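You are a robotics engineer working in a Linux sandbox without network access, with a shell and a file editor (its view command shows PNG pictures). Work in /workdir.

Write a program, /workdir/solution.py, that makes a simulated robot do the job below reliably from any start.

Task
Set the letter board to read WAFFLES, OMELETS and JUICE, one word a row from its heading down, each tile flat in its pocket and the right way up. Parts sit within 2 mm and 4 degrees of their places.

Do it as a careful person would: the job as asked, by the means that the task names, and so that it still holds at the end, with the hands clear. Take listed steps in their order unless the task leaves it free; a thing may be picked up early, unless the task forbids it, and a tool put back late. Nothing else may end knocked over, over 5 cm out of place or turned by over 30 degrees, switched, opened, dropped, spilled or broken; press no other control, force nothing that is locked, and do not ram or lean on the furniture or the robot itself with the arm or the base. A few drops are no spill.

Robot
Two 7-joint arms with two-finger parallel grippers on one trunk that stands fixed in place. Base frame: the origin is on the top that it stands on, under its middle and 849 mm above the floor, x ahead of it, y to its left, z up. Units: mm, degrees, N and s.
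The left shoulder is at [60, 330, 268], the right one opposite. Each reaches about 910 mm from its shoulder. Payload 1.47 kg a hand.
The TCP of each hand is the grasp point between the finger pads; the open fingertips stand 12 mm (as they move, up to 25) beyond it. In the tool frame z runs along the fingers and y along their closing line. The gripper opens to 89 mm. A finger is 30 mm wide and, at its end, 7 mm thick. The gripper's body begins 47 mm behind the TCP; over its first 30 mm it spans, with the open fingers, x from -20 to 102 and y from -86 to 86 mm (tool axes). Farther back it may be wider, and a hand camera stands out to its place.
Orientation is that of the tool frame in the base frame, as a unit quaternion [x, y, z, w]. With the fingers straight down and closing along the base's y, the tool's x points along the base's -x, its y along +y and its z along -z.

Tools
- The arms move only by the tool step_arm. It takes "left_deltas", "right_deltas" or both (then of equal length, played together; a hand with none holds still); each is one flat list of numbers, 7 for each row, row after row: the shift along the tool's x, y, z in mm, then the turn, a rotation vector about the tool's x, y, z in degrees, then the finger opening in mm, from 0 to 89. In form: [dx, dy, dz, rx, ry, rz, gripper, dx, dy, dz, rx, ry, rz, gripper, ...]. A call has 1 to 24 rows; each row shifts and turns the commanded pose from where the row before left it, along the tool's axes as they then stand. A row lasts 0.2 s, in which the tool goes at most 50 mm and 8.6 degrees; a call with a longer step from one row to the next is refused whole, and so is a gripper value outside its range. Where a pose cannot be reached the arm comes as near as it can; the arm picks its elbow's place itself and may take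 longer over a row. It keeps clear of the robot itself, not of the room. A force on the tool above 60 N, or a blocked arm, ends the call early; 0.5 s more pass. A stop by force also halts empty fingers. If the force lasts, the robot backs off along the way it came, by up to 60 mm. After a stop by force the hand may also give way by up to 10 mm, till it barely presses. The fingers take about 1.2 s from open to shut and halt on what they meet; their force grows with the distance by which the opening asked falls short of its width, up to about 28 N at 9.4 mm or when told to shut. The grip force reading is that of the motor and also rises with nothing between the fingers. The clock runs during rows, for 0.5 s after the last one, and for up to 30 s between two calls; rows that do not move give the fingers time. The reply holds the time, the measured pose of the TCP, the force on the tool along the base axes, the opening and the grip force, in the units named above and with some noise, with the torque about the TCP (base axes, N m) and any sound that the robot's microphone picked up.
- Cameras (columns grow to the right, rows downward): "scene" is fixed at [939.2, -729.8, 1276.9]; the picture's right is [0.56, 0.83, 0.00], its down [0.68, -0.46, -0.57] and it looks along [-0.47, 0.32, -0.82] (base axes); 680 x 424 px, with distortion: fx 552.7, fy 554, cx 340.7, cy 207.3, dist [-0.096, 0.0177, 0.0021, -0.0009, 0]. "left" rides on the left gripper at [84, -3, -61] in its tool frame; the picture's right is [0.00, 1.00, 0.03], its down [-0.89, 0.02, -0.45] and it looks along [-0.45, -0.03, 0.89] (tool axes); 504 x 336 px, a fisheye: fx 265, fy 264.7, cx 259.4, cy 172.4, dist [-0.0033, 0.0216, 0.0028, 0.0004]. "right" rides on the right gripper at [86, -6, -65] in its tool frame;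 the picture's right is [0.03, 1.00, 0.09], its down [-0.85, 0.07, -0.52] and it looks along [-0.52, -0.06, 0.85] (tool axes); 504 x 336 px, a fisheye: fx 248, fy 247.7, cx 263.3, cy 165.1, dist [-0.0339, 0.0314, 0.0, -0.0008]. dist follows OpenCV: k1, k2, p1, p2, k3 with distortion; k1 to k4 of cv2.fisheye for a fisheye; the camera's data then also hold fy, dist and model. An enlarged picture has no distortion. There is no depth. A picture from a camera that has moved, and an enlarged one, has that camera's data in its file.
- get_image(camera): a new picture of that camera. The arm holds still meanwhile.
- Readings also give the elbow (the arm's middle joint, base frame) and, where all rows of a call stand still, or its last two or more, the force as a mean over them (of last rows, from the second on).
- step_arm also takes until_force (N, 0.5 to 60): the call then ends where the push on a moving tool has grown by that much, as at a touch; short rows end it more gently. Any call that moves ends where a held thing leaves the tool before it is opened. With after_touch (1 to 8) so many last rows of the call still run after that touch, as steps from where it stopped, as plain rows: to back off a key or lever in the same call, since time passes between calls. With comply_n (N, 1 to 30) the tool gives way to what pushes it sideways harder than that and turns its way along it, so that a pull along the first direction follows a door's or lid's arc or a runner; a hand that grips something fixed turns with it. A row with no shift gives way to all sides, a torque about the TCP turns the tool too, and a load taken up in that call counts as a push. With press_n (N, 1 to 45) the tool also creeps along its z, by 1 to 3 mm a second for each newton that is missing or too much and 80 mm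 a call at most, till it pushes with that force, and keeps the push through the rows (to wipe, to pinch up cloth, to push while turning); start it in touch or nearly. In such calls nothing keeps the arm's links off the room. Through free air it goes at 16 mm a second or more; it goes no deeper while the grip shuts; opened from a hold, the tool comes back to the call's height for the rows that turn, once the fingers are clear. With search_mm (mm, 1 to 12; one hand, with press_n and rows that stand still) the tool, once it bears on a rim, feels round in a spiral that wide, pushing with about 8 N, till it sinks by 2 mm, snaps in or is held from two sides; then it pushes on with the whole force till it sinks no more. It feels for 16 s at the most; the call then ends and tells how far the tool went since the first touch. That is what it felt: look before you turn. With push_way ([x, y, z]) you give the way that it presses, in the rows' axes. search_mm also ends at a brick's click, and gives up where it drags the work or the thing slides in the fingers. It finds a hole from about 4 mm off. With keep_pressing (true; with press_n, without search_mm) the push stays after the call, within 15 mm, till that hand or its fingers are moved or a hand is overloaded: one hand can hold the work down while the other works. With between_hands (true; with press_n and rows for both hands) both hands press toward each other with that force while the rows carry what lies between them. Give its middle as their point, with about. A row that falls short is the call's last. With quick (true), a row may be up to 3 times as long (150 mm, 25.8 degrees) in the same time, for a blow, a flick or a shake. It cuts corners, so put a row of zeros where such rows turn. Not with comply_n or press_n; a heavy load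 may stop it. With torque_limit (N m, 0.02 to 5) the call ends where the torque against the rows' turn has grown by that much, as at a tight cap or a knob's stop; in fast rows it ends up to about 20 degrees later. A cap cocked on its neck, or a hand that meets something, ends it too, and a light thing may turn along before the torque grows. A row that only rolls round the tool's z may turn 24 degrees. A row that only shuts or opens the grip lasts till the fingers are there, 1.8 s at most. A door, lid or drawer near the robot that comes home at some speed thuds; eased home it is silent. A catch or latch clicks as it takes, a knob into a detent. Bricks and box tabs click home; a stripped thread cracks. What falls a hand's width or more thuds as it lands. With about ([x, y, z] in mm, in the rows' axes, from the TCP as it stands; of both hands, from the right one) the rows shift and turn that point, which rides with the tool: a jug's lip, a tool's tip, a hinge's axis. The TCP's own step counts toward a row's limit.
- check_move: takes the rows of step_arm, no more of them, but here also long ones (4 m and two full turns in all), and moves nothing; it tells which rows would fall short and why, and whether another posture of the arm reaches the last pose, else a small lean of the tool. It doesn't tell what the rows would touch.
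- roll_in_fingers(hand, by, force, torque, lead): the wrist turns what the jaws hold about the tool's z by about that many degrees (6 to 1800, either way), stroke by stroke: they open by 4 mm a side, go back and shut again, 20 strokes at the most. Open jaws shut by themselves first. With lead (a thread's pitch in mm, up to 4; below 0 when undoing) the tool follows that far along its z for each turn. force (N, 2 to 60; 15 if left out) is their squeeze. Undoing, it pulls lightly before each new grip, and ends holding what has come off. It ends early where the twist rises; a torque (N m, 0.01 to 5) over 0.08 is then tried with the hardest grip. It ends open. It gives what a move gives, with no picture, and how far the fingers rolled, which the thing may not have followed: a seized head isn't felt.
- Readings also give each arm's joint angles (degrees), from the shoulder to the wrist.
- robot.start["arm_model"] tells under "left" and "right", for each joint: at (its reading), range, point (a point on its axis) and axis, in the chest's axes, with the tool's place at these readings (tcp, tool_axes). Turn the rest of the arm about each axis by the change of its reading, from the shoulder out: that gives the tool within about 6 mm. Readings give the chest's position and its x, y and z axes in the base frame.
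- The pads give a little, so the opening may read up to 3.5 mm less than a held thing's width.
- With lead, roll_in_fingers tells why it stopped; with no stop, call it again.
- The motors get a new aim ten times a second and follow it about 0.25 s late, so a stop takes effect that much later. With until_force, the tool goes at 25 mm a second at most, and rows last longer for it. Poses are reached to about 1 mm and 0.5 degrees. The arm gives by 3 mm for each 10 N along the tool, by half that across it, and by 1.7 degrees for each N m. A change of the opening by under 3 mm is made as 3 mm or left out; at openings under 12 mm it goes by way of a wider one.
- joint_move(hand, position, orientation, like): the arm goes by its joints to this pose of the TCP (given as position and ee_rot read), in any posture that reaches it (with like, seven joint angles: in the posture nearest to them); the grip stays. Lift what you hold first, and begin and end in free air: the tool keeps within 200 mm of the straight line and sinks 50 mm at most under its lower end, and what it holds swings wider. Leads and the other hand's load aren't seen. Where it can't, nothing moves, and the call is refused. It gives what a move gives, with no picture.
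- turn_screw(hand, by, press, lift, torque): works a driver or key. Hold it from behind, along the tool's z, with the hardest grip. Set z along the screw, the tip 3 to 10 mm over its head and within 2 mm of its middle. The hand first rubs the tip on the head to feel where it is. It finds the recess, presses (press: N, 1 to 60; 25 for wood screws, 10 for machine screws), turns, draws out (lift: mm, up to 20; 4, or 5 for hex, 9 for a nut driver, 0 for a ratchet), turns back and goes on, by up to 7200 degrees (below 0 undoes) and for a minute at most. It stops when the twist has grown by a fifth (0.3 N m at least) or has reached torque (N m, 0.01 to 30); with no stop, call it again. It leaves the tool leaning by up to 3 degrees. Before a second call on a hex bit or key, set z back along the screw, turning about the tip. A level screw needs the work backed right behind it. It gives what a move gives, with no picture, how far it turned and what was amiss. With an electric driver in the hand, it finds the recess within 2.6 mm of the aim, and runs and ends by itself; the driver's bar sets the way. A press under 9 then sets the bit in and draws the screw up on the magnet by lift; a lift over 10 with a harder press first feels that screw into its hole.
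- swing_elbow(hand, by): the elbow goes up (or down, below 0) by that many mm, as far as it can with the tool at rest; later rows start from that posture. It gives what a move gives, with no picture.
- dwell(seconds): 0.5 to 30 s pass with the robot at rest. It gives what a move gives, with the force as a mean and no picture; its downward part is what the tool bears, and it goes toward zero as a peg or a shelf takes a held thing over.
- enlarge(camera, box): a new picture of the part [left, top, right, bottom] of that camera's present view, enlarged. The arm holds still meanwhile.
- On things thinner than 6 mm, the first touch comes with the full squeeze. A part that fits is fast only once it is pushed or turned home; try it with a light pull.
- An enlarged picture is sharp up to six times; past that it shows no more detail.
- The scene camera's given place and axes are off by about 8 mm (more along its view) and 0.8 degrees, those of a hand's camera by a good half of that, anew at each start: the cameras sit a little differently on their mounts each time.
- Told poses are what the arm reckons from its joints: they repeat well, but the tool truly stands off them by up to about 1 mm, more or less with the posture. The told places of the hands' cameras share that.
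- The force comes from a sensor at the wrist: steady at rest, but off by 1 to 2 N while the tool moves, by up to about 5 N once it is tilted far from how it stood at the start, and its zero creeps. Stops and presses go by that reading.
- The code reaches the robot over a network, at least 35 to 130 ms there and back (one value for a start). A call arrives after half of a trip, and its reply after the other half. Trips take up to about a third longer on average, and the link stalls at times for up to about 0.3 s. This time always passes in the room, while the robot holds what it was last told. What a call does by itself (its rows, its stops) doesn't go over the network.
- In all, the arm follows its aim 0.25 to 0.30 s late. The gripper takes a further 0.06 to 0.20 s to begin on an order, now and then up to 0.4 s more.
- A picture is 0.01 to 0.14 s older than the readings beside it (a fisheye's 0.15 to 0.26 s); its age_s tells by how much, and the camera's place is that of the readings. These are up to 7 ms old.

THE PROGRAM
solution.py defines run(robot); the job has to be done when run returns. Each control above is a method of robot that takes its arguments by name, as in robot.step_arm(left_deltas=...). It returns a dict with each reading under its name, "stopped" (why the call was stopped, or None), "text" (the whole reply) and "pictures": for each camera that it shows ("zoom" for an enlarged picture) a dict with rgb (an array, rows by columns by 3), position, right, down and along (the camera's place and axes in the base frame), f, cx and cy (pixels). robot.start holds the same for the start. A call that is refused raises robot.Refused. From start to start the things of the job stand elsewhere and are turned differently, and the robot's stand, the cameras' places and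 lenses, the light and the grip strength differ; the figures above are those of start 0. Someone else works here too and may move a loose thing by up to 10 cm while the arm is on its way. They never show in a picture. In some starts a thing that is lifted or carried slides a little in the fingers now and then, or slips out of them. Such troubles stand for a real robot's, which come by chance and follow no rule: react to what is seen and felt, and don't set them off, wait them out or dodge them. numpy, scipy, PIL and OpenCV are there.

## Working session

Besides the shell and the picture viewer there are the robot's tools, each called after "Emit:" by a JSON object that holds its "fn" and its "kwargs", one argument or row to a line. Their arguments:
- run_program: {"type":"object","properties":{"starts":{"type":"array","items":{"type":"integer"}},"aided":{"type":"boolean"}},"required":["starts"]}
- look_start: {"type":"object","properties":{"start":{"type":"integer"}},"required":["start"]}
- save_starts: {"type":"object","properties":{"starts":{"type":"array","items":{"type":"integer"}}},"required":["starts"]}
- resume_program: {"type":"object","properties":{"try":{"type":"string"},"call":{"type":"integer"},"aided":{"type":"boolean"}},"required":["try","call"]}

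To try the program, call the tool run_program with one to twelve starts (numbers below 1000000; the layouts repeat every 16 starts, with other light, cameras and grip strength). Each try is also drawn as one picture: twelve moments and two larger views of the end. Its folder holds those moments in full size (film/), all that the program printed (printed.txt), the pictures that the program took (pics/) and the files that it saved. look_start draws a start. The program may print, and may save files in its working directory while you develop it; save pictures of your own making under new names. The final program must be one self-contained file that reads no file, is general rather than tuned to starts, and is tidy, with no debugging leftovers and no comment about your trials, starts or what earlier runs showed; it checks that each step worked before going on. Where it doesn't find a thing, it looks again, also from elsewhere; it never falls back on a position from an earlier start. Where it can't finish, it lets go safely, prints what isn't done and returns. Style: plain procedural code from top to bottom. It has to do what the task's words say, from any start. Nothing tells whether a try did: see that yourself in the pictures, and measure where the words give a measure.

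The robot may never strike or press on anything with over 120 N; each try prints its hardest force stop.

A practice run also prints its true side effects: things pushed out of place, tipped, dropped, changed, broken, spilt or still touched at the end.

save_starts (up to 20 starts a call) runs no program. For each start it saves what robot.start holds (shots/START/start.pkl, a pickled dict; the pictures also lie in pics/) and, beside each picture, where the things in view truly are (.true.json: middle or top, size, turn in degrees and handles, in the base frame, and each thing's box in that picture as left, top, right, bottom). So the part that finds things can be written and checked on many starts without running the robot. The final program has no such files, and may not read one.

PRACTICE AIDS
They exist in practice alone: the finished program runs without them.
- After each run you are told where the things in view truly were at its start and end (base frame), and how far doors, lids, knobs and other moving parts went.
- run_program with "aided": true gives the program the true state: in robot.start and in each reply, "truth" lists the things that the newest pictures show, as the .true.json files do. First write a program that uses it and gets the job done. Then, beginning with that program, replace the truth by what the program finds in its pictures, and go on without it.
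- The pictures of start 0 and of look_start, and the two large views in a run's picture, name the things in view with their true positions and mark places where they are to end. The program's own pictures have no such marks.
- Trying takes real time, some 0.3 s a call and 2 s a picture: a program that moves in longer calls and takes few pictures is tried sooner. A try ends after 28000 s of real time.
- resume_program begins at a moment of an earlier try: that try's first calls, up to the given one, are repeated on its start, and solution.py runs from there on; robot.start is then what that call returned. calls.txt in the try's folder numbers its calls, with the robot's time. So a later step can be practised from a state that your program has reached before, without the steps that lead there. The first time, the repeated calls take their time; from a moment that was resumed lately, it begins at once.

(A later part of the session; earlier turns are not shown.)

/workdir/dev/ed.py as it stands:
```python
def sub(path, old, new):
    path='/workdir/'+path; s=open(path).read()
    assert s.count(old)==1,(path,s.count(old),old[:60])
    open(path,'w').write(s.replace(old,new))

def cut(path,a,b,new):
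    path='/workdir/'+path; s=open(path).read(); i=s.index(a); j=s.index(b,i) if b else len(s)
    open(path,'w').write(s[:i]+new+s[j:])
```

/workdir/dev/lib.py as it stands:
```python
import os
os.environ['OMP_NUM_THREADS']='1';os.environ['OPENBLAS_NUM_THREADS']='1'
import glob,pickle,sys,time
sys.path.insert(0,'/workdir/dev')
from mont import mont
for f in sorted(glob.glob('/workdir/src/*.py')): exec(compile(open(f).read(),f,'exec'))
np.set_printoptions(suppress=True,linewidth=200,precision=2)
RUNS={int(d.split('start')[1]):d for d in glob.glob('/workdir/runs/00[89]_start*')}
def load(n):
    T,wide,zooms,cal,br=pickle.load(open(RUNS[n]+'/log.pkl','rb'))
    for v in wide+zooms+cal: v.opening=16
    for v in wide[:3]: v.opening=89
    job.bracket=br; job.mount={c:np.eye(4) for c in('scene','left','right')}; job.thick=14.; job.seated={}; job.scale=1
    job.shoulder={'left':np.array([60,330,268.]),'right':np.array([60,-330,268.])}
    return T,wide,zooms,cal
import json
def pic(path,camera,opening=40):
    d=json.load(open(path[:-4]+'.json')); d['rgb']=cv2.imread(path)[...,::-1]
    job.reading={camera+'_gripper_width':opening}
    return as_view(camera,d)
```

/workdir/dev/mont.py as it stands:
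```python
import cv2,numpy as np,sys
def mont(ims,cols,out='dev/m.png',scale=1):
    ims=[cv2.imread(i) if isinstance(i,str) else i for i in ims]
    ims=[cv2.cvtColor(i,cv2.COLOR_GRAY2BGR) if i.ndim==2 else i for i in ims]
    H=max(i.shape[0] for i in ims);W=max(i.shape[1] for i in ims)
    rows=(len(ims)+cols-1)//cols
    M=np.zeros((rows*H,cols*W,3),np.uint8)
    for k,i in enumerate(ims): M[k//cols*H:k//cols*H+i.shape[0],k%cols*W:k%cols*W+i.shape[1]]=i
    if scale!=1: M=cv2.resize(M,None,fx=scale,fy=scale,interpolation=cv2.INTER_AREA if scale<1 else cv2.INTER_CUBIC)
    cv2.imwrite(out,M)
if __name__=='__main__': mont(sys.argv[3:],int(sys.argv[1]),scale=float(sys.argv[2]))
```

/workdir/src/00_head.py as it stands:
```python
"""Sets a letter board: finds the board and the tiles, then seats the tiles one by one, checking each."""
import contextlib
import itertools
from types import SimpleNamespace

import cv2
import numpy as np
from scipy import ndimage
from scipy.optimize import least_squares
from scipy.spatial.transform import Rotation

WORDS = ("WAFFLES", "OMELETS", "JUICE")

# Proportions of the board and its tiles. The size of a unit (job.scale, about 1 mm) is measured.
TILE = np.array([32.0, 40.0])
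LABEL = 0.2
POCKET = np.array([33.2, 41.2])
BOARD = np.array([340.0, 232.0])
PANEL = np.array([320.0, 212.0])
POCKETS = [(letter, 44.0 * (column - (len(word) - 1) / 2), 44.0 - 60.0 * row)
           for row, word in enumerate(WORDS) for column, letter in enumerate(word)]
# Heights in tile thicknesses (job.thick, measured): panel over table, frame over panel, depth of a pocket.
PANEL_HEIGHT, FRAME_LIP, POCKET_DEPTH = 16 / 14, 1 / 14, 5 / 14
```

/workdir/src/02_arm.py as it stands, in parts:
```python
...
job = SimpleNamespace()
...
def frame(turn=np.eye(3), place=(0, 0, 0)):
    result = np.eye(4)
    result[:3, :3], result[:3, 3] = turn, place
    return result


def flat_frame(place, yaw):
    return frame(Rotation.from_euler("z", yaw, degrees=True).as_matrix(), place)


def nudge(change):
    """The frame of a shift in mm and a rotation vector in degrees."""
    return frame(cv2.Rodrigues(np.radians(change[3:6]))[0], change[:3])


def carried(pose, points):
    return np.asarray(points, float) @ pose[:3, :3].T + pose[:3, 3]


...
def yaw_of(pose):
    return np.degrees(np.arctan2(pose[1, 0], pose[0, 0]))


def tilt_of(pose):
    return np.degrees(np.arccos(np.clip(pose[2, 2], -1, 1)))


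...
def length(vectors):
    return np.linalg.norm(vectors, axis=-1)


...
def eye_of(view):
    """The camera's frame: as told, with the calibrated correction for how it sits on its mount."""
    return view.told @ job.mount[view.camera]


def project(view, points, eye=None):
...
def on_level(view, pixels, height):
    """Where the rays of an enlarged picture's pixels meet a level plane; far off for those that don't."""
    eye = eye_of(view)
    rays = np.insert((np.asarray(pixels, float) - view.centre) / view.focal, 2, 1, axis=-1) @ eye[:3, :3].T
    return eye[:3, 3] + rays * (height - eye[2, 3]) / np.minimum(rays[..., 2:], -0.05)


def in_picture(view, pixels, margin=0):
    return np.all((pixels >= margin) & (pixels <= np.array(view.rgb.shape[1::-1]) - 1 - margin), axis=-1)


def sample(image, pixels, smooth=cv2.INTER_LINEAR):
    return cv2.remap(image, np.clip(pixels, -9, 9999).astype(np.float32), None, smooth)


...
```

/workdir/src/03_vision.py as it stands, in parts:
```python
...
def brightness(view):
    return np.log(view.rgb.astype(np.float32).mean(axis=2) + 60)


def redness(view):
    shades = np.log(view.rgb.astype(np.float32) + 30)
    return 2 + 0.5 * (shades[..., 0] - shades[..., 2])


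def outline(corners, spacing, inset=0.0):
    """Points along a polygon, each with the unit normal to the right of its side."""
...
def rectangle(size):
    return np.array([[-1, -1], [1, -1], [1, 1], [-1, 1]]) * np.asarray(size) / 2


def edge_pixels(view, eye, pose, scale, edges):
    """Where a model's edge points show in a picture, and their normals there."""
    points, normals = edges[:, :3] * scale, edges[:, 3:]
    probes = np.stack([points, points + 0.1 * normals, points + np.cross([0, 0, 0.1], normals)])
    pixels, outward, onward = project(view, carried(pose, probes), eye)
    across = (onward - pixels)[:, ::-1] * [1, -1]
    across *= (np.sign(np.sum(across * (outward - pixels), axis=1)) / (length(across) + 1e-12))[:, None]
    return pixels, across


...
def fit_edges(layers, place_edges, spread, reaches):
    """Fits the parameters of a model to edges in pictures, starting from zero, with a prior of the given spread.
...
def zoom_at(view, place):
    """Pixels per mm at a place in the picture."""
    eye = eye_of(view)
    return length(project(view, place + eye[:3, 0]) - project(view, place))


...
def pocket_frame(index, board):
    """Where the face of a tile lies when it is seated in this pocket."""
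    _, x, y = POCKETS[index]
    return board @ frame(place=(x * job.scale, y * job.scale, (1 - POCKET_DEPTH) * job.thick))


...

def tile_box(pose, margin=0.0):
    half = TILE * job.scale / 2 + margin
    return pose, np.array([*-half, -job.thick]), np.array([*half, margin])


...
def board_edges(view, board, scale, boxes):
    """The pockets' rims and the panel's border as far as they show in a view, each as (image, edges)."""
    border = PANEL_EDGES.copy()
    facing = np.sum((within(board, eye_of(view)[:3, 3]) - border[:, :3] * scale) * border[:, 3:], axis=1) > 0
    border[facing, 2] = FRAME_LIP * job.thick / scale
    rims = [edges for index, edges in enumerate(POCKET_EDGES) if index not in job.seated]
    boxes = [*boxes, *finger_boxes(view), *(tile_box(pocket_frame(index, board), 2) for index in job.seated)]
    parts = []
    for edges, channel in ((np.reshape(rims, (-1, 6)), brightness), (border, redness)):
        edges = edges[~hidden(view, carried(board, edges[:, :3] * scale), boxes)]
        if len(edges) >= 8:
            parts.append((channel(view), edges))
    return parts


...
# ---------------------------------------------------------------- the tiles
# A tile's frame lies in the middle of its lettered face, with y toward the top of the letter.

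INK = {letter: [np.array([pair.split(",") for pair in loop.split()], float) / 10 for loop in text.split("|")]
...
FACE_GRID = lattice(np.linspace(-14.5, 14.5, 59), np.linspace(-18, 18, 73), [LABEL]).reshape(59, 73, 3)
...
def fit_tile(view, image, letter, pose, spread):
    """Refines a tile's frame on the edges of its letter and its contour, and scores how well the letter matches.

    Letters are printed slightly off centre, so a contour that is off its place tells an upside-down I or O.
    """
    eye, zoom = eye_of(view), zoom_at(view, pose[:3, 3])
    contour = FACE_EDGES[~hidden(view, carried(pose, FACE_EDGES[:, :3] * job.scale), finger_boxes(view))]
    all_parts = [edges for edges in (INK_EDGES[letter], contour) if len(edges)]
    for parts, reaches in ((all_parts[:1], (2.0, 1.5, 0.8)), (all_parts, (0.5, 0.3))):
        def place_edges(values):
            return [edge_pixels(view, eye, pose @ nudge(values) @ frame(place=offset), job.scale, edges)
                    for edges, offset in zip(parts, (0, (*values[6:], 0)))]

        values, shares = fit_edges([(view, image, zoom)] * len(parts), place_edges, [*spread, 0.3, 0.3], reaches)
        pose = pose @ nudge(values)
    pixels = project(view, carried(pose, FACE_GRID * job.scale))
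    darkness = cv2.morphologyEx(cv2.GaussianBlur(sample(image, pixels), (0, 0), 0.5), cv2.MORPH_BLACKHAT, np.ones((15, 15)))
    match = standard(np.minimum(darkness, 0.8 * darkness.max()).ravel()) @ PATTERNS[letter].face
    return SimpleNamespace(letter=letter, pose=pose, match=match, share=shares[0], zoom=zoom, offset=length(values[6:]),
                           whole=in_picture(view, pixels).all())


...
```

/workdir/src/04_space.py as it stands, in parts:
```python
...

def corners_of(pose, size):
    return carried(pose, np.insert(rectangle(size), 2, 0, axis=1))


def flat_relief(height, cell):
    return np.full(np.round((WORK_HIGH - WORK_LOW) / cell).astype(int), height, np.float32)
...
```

```bash
cd /workdir; grep -E "^(insert|search|open|seated|---)" runs/013_start19/printed.txt | sed 's/stopped in row.*got//' | cut -c1-200; grep -h "insert" runs/01[78]_*/printed.txt runs/021_*/printed.txt | python -c "
import sys,re,numpy as np
D=[]
for l in sys.stdin:
    m=re.search(r'dz (\S+) drift \[(.*?)\] (RIM)? *\[(.*?)\]',l)
    if m: D.append([float(m[1]),*map(float,m[2].split()),bool(m[3]),*map(float,m[4].split())])
D=np.array(D); print(len(D)); print(D.mean(0).round(2)); print(D.std(0).round(2))"; cat dev/t25.py
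```

```text
--- 0 W 0.9874489120298041 [ 1.53 -0.54  0.43] 0.09363942719904869
insert (0, 0)  [ 0.56 -0.04  0.53 -0.46  0.3   0.41] [ 0.2 -0.4  0.2] [0.03, 0.0, 0.0]
open [ 0.4 -0.4 -0.2] [ 0.56  0.06  0.53 -0.46  0.3   0.41]
seated 0.9878595667664568 [-0.02 -0.35  0.7 ] [ 0.01 -0.07 -0.35] board 0.9767441860465116 [ 0.18 -0.42  0.28] 73.9675714969635
--- 5 E 0.9868325186657624 [-0.2   0.4   1.08] 0.019309570208022094
insert (0, 0)  [ 0.67 -0.3   0.27 -0.3   0.14 -0.06] [-0.1 -0.3  0.5] [0.03, 0.0, 0.0]
open [ 0.1 -0.4  0. ] [ 0.67 -0.3   0.27 -0.3   0.14 -0.06]
seated 0.9874903229938393 [ 0.02 -0.5   0.56] [ 0.03 -0.15 -0.38] board 0.8618421052631579 [ 0.02 -0.18  0.14] 96.30485653877258
--- 7 O 0.9903342209480621 [0.29 0.04 0.78] 0.06269375929365169
insert (1.0, 0)  [ 1.18  0.87  4.97 -1.23 -0.54  0.64] [-0.1 -0.5  0.3] [0.05, 0.04, -0.01]
search None [-0.62 -3.13  0.37 -0.66 -0.22  0.65] [-8.8 -0.4  6.1] 146.4
open [ 0.1 -0.6 -0.6] [-0.72 -3.23  0.37 -0.66 -0.22  0.65]
seated 0.990908202374407 [ 0.22 -0.44  0.53] [   0.19    0.   -179.6 ] board 0.9508196721311475 [-1.56 -3.52 -0.01] 149.5461232662201
--- 8 M 0.9864835560607577 [ 0.35 -0.48  1.02] 0.06263652032607132
insert (0, 1.0)  [-0.62  0.78  0.67  0.08  0.06 -0.24] [ 1.4 -0.7  0.7] [0.07, 0.07, 0.03]
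open [ 0.  -0.6  0. ] [-1.52  0.78  0.67  0.08  0.06 -0.24]
seated 0.9855503112893526 [0.68 0.48 0.52] [-0.08 -0.11  0.02] board 0.9397590361445783 [ 0.1   0.05 -0.01] 178.33640146255493
--- 10 L 0.9903969057777087 [0.51 0.3  1.37] 0.06270336081304725
insert (1.5, 1.5)  [-2.33  2.51  6.51  0.14  0.16 -0.3 ] [-0.3 -0.5  0.6] [0.09, 0.0, -0.01]
search stopped in row 4 (right hand): it sank and bears again, or is held from two sides; the commanded pose is now the measured one [-1.33  0.81  0.51  0.14 -0.08 -0.22] [-0.1 -0.7  0.8] 206.1
open [ 0.1 -0.6 -0.4] [-1.33  0.81  0.51  0.14 -0.08 -0.22]
seated 0.9889149601505238 [0.54 0.41 0.61] [-0.04 -0.17  0.05] board 0.8841059602649006 [-0.84  0.2   0.04] 216.19439244270325
--- 11 E 0.9859350967781301 [ 1.26 -0.4   1.77] 0.0858292631110083
insert (0, 0)  [ 0.27  0.79  0.52  0.22  0.06 -0.16] [-0.3 -0.6  0. ] [0.06, -0.01, 0.01]
open [ 0.1 -0.3 -0.7] [-0.33  0.49  0.72  0.22  0.06 -0.16]
seated 0.988054844230185 [0.28 0.48 0.61] [-0.11 -0.03  0.02] board 0.8272058823529411 [-0.25 -0.08 -0.01] 238.43347573280334
463
[ 2.16  0.2   0.04  0.    0.31 -0.06 -0.06 -8.62 -0.    0.01  0.02]
[2.3  0.3  0.35 0.05 0.46 0.32 0.34 2.65 0.13 0.12 0.14]
from lib import *
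import re
SH=((0, 0), (0, 0), (0.6, 0), (-0.6, 0), (0, 0.6), (0, -0.6), (0.6, 0.6), (-0.6, -0.6), (0.6, -0.6), (-0.6, 0.6))
R=[]
for n,run in enumerate(sorted(glob.glob('/workdir/runs/01[78]_start*'))):
    cur=[]
    for l in open(run+'/printed.txt'):
        if ' take ' in l: cur=[]; hand=' left ' in l
        if 'insert dz' in l:
            v=np.array(l.split('[')[-1].split(']')[0].split(),float)
            cur.append([*(v[:2]+SH[len(cur)]),v[5],'RIM' in l,len(cur)])
        if ' seated' in l and cur:
            side=int(l.split('side')[1]); s=np.cos(np.radians(side)); v=np.array(l.split('[')[-1].split(']')[0].split(),float)
            R+=[[*c,s,n,hand,*v[:3]] for c in cur]; cur=[]
R=np.array(R); print(len(R),R[:,3].mean())
for k in range(6): print(k,(R[:,4]==k).sum(),R[R[:,4]==k,3].mean())
ims=[]
for n in np.unique(R[:,6]):
    im=np.full((240,240,3),255,np.uint8); cv2.rectangle(im,(120-48,120-48),(168,168),(200,200,200))
    for r in R[R[:,6]==n]:
        cv2.circle(im,(int(120+80*r[0]*r[5]),int(120+80*r[1]*r[5])),4,(0,0,255) if r[3] else (0,160,0),-1 if r[7] else 1)
    cv2.putText(im,sorted(glob.glob('/workdir/runs/01[78]_start*'))[int(n)][-7:],(5,15),0,.5,(0,0,0)); ims.append(im)
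mont(ims,5,'/workdir/dev/m.png')
from scipy.optimize import minimize
from scipy.special import ndtr
def nll(p):
    x=R[:,0]-p[0]*R[:,5]-p[2]; y=R[:,1]-p[1]*R[:,5]-p[3]
    P=(ndtr((p[4]-x)/p[5])-ndtr((-p[4]-x)/p[5]))*(ndtr((p[4]-y)/p[5])-ndtr((-p[4]-y)/p[5]))
    P=np.clip(P,.01,.99); return -np.sum(np.where(R[:,3]>0,np.log(1-P),np.log(P)))
r=minimize(nll,[0,0,0,0,.8,.3]); print(r.x,r.fun,nll(np.r_[0,0,0,0,r.x[4:]]),np.sqrt(np.diag(r.hess_inv)))
```

```bash
cd /workdir/dev; cat > t28.py <<'E'
from lib import *
ims=[]
for n in (9,10,13,5,15):
    D,J=pickle.load(open(f'/workdir/runs/021_start{n}/blank.pkl','rb')); vars(job).update(J)
    print(n,D[0][0].rgb.shape)
    if n==9:
        for v,T in D:
            p=project(v,np.array([311,253,11.]))
            if in_picture(v,p,20): ims.append(v.rgb[...,::-1])
    else: ims+= [v.rgb[...,::-1] for v,T in D if v.opening>50][-3:-1]
print(len(ims)); mont(ims,4,'/workdir/dev/m.png',0.5)
E
python t28.py
```

```text
9 (504, 504, 3)
10 (504, 504, 3)
13 (504, 504, 3)
5 (504, 504, 3)
15 (504, 504, 3)
10
```

View /workdir/dev/m.png

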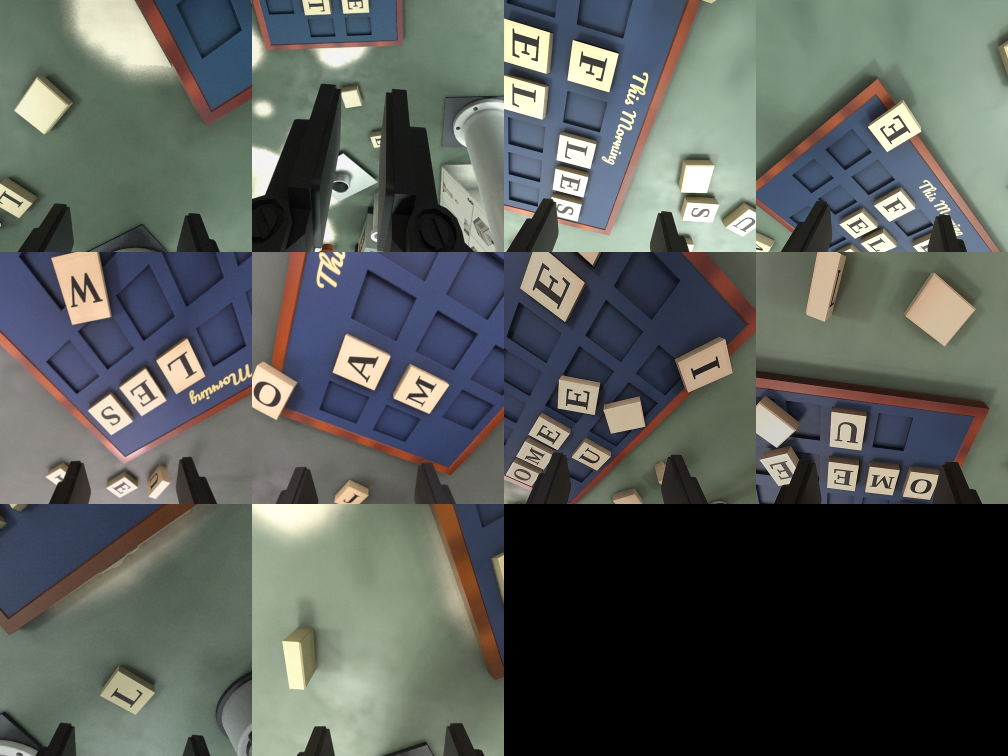

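```bash
cd /workdir/dev; cp -r ../src /workdir/dev/src_021; python - <<'E'
from ed import *
sub('src/00_head.py','''PANEL_HEIGHT, FRAME_LIP, POCKET_DEPTH = 16 / 14, 1 / 14, 5 / 14
''','''PANEL_HEIGHT, FRAME_LIP, POCKET_DEPTH = 16 / 14, 1 / 14, 5 / 14
# How a tile can lie: which of its width, height and thickness run along x, y and z.
FLAT, ON_SIDE, ON_END = (0, 1, 2), (2, 1, 0), (2, 0, 1)
''')
sub('src/03_vision.py','''def tile_box(pose, margin=0.0):
    half = TILE * job.scale / 2 + margin
    return pose, np.array([*-half, -job.thick]), np.array([*half, margin])
''','''def tile_size(lie=FLAT):
    return np.append(TILE * job.scale, job.thick)[list(lie)]


def tile_box(pose, lie=FLAT):
    return pose, tile_size(lie) * [-0.5, -0.5, -1] - [2, 2, 0], tile_size(lie) * [0.5, 0.5, 0] + 2
''')
sub('src/03_vision.py','tile_box(pocket_frame(index, board), 2)','tile_box(pocket_frame(index, board))')
sub('src/03_vision.py','''# A tile's frame lies in the middle of its lettered face, with y toward the top of the letter.
''','''# A tile's frame lies in the middle of its upper face, with y toward the top of the letter.
# A blank is a tile whose letter isn't on top. One on edge is taken to have it on the side of its x.
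''')
sub('src/03_vision.py','''    return SimpleNamespace(letter=letter, pose=pose, match=match, share=shares[0], zoom=zoom, offset=length(values[6:]),
                           whole=in_picture(view, pixels).all())
''','''    return SimpleNamespace(letter=letter, pose=pose, lie=FLAT, match=match, share=shares[0], zoom=zoom,
                           offset=length(values[6:]), whole=in_picture(view, pixels).all())
''')
open('/workdir/src/03_vision.py','a').write('''

def blank_guesses(view, image):
    """How and where a tile would lie if its upper face were one of the light rectangles in the picture."""
    eye = eye_of(view)[:3, 3]
    for level in np.log(np.geomspace(130, 305, 15)):
        light = cv2.morphologyEx((image > level).astype(np.uint8), cv2.MORPH_OPEN, np.ones((3, 3)))
        for contour in cv2.findContours(light, cv2.RETR_LIST, cv2.CHAIN_APPROX_SIMPLE)[0]:
            on_table = on_level(view, contour[:, 0], job.table)[:, :2].astype(np.float32)
            middle, sides, angle = cv2.minAreaRect(on_table)
            if cv2.contourArea(on_table) > max(0.8 * np.prod(sides), 250):
                for lie in (FLAT, ON_SIDE, ON_END):
                    ratios = tile_size(lie)[:2] / np.sort(sides)
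                    place = eye + ((*middle, job.table) - eye) * ratios[1]
                    if 0.8 < ratios[0] / ratios[1] < 1.25 and -35 < place[2] - tile_size(lie)[2] - job.table < 60:
                        yield lie, flat_frame(place, angle + (0 if sides[0] < sides[1] else 90))


def fit_blank(view, image, lie, pose):
    """Refines a blank's frame on the contour of its upper face. Returns None unless it looks and lies like a tile."""
    size, zoom = tile_size(lie), zoom_at(view, pose[:3, 3])
    edges = outline(rectangle(size[:2])[::-1], 1.0, 1.5)
    for reaches in ((3.0, 2.0, 1.5), (0.8, 0.4)):
        values, shares = fit_edges([(view, image, zoom)],
                                   lambda values: [edge_pixels(view, eye_of(view), pose @ nudge(values), 1, edges)],
                                   [30, 30, 30, 10, 10, 10], reaches)
        pose = pose @ nudge(values)
    pixels = project(view, carried(pose, FACE_GRID * size / (*TILE, np.inf)))
    face, warmth = cv2.blur(sample(image, pixels), (5, 5))[6:-6, 3:-3], sample(redness(view), pixels).mean()
    foot = corners_of(pose @ frame(place=(0, 0, -size[2])), size[:2])[:, 2].min() - job.table
    job.dbg=(round(shares[0],2),round(float(np.ptp(face)),2),round(float(warmth),3),round(foot,1),round(tilt_of(pose)),round(zoom,1))
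    if shares[0] > 0.8 and np.ptp(face) < 0.15 and warmth > 1.98 and -15 / zoom < foot < 2.2 * job.thick + 15 / zoom:
        return SimpleNamespace(letter="", pose=pose, lie=lie, share=shares[0], zoom=zoom,dbg=job.dbg)
    return None


def read_blanks(view):
    """The tiles that an enlarged picture shows face down or on edge."""
    image, blanks = brightness(view), []
    fits = [fit_blank(view, image, lie, pose) for lie, pose in blank_guesses(view, image)]
    for fit in sorted(filter(None, fits), key=lambda fit: tilt_of(fit.pose) - 100 * fit.share):
        if all(length(project(view, fit.pose[:3, 3]) - project(view, other.pose[:3, 3])) > 24 * fit.zoom for other in blanks):
            blanks.append(fit)
    return blanks
''')
sub('src/04_space.py','''def corners_of(pose, size):
    return carried(pose, np.insert(rectangle(size), 2, 0, axis=1))


''','')
sub('src/03_vision.py','''def edge_pixels(''','''def corners_of(pose, size):
    return carried(pose, np.insert(rectangle(size), 2, 0, axis=1))


def edge_pixels(''')
E
cat > t29.py <<'E'
from lib import *
ims=[]
for run in sys.argv[1:]:
    D,J=pickle.load(open(f'/workdir/runs/{run}/blank.pkl','rb')); vars(job).update(J); t0=time.time()
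    for i,(v,T) in enumerate(D):
        B=read_blanks(v); im=v.rgb[...,::-1].copy()
        for b in B:
            print(run,i,b.lie,b.pose[:3,3].round(1),round(yaw_of(b.pose)%180),*b.dbg)
            s=tile_size(b.lie)
            for z,c in ((0,(0,0,255)),(-s[2],(255,0,255))):
                cv2.polylines(im,[project(v,corners_of(b.pose@frame(place=(0,0,z)),s[:2])).round().astype(np.int32)],True,c,2)
        cv2.putText(im,f'{run[9:]}:{i}',(5,40),0,1.4,(0,255,255),3); ims.append(im)
    print('time per view',(time.time()-t0)/len(D))
mont(ims,9,'/workdir/dev/m.png',0.38)
E
python t29.py 021_start5 021_start10
```

```text
021_start5 1 (0, 1, 2) [ 432.6 -135.3    6.5] 147 0.93 0.1 2.181 -0.7 1 2.5
021_start5 4 (0, 1, 2) [347.7  -2.7  21.5] 133 1.0 0.02 2.122 14.3 0 1.6
021_start5 4 (2, 1, 0) [449.6 -60.   23.3] 70 1.0 0.02 2.132 -0.2 0 1.3
021_start5 7 (2, 1, 0) [449.3 -59.8  23.6] 70 1.0 0.02 2.133 0.1 0 1.3
021_start5 8 (0, 1, 2) [348.   -2.2  22.6] 133 0.9 0.02 2.125 12.6 8 2.7
021_start5 9 (0, 1, 2) [347.9  -2.1  21.4] 133 1.0 0.02 2.115 14.2 0 1.9
021_start5 11 (2, 1, 0) [449.1 -59.1  24.5] 70 1.0 0.02 2.133 1.0 0 1.5
021_start5 11 (0, 1, 2) [ 432.4 -133.6    9. ] 147 1.0 0.02 2.124 1.5 1 1.4
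021_start5 11 (0, 1, 2) [347.9  -2.5  23.8] 133 0.91 0.01 2.122 15.6 3 1.8
021_start5 12 (2, 1, 0) [448.8 -59.   25.3] 70 1.0 0.02 2.131 1.8 1 1.0
021_start5 16 (0, 1, 2) [ 433.4 -135.1    6.7] 147 1.0 0.06 2.132 -0.5 0 3.0
time per view 0.4198700719409519
021_start10 2 (0, 1, 2) [352.2 168.5  10.3] 159 1.0 0.01 2.025 -0.3 0 1.4
021_start10 5 (0, 1, 2) [-12885.6   6557.4     12.2] 79 0.84 0.14 2.007 -8.2 36 0.0
021_start10 5 (0, 1, 2) [-9342.   4918.7    63.7] 135 0.97 0.14 2.008 40.0 63 0.1
021_start10 7 (0, 1, 2) [487.8 396.6  10.9] 29 0.99 0.01 2.03 0.2 0 2.4
021_start10 9 (0, 1, 2) [487.2 398.3  13.1] 29 1.0 0.01 2.003 2.4 0 1.2
021_start10 9 (0, 1, 2) [492.2 530.7  14.7] 9 1.0 0.01 2.025 3.4 2 1.4
021_start10 11 (0, 1, 2) [355.5 183.9  24.5] 157 0.99 0.03 2.005 13.5 1 0.4
021_start10 12 (0, 1, 2) [487.2 397.5  11.7] 29 1.0 0.01 2.004 1.0 0 1.1
021_start10 12 (0, 1, 2) [351.4 170.2  12.2] 160 1.0 0.02 2.004 1.3 1 0.9
021_start10 13 (0, 1, 2) [487.  394.7   6.8] 29 1.0 0.01 2.005 -3.9 0 0.5
021_start10 14 (0, 1, 2) [492.3 529.6  10.4] 9 1.0 0.01 2.068 -0.3 0 2.7
021_start10 15 (0, 1, 2) [358.6 172.1  22.5] 157 0.92 0.04 2.048 8.9 8 1.9
021_start10 16 (0, 1, 2) [491.7 528.6  12.8] 9 1.0 0.01 2.058 1.8 1 1.9
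021_start10 17 (0, 1, 2) [487.  397.   11.2] 29 1.0 0.01 2.035 0.5 0 2.7
021_start10 19 (0, 1, 2) [-8568.3  4787.2    53.7] 36 0.83 0.13 2.032 37.7 21 0.1
021_start10 21 (0, 1, 2) [352.9 171.7  13.6] 159 1.0 0.02 2.021 2.8 1 0.7
021_start10 22 (0, 1, 2) [486.6 397.4  10.8] 29 1.0 0.0 2.003 0.1 0 1.8
021_start10 25 (0, 1, 2) [486.8 396.6  13.1] 29 1.0 0.01 2.036 2.2 1 1.7
021_start10 25 (0, 1, 2) [355.  174.4  22.4] 159 0.98 0.01 2.003 11.0 2 1.2
021_start10 28 (0, 1, 2) [355.4 174.9  23.4] 159 1.0 0.01 2.002 12.1 2 1.2
021_start10 29 (0, 1, 2) [353.  171.3  16.1] 159 1.0 0.01 2.004 4.7 2 0.5
time per view 0.6545768553210843
```

View /workdir/dev/m.png

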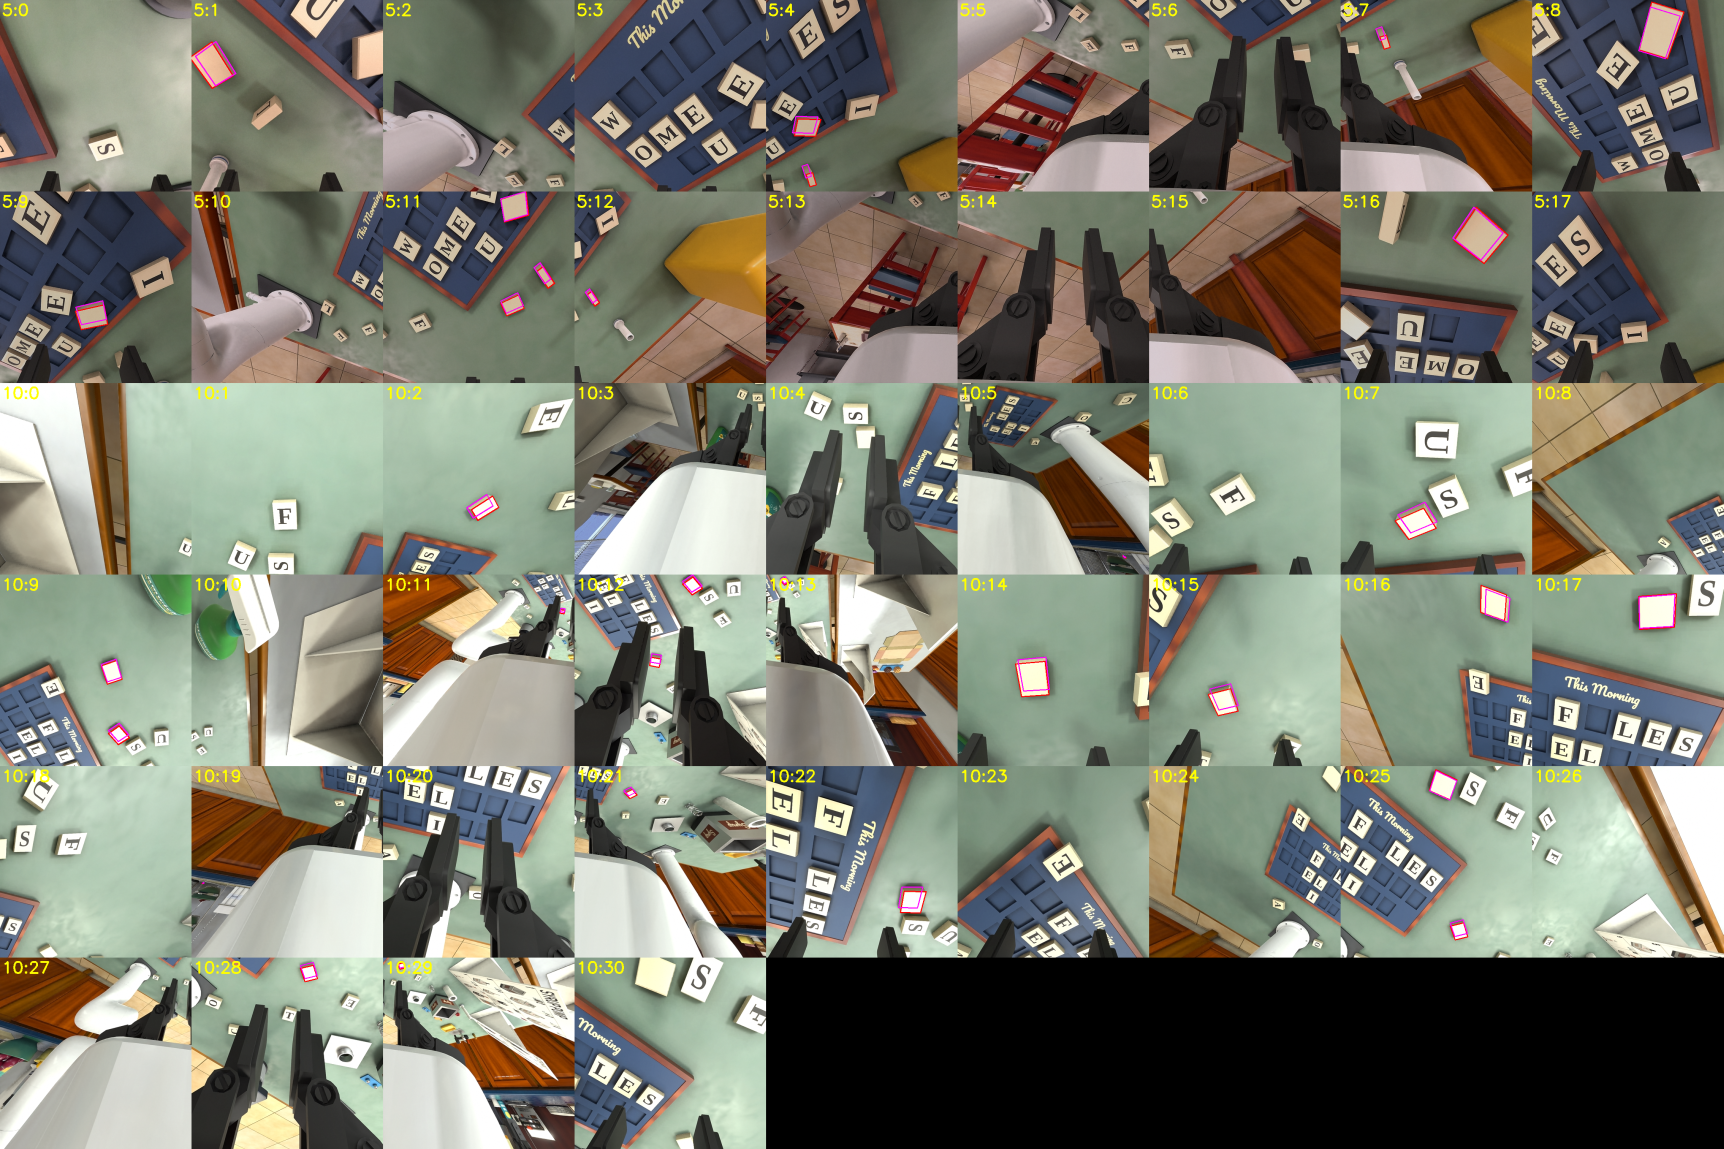

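```bash
cd /workdir/dev; ls ../runs/021_start13/film; python - <<'E'
from lib import *
fs=sorted(glob.glob('/workdir/runs/021_start13/film/*.png'))[7:11]+sorted(glob.glob('/workdir/runs/021_start10/film/*.png'))[7:9]
mont([cv2.imread(f) for f in fs],3,'/workdir/dev/m.png',0.9)
E
```

```text
00_0s.png
01_36s.png
02_60s.png
03_102s.png
04_174s.png
05_218s.png
06_301s.png
07_375s.png
08_519s.png
09_719s.png
10_800s.png
11_923s.png
```

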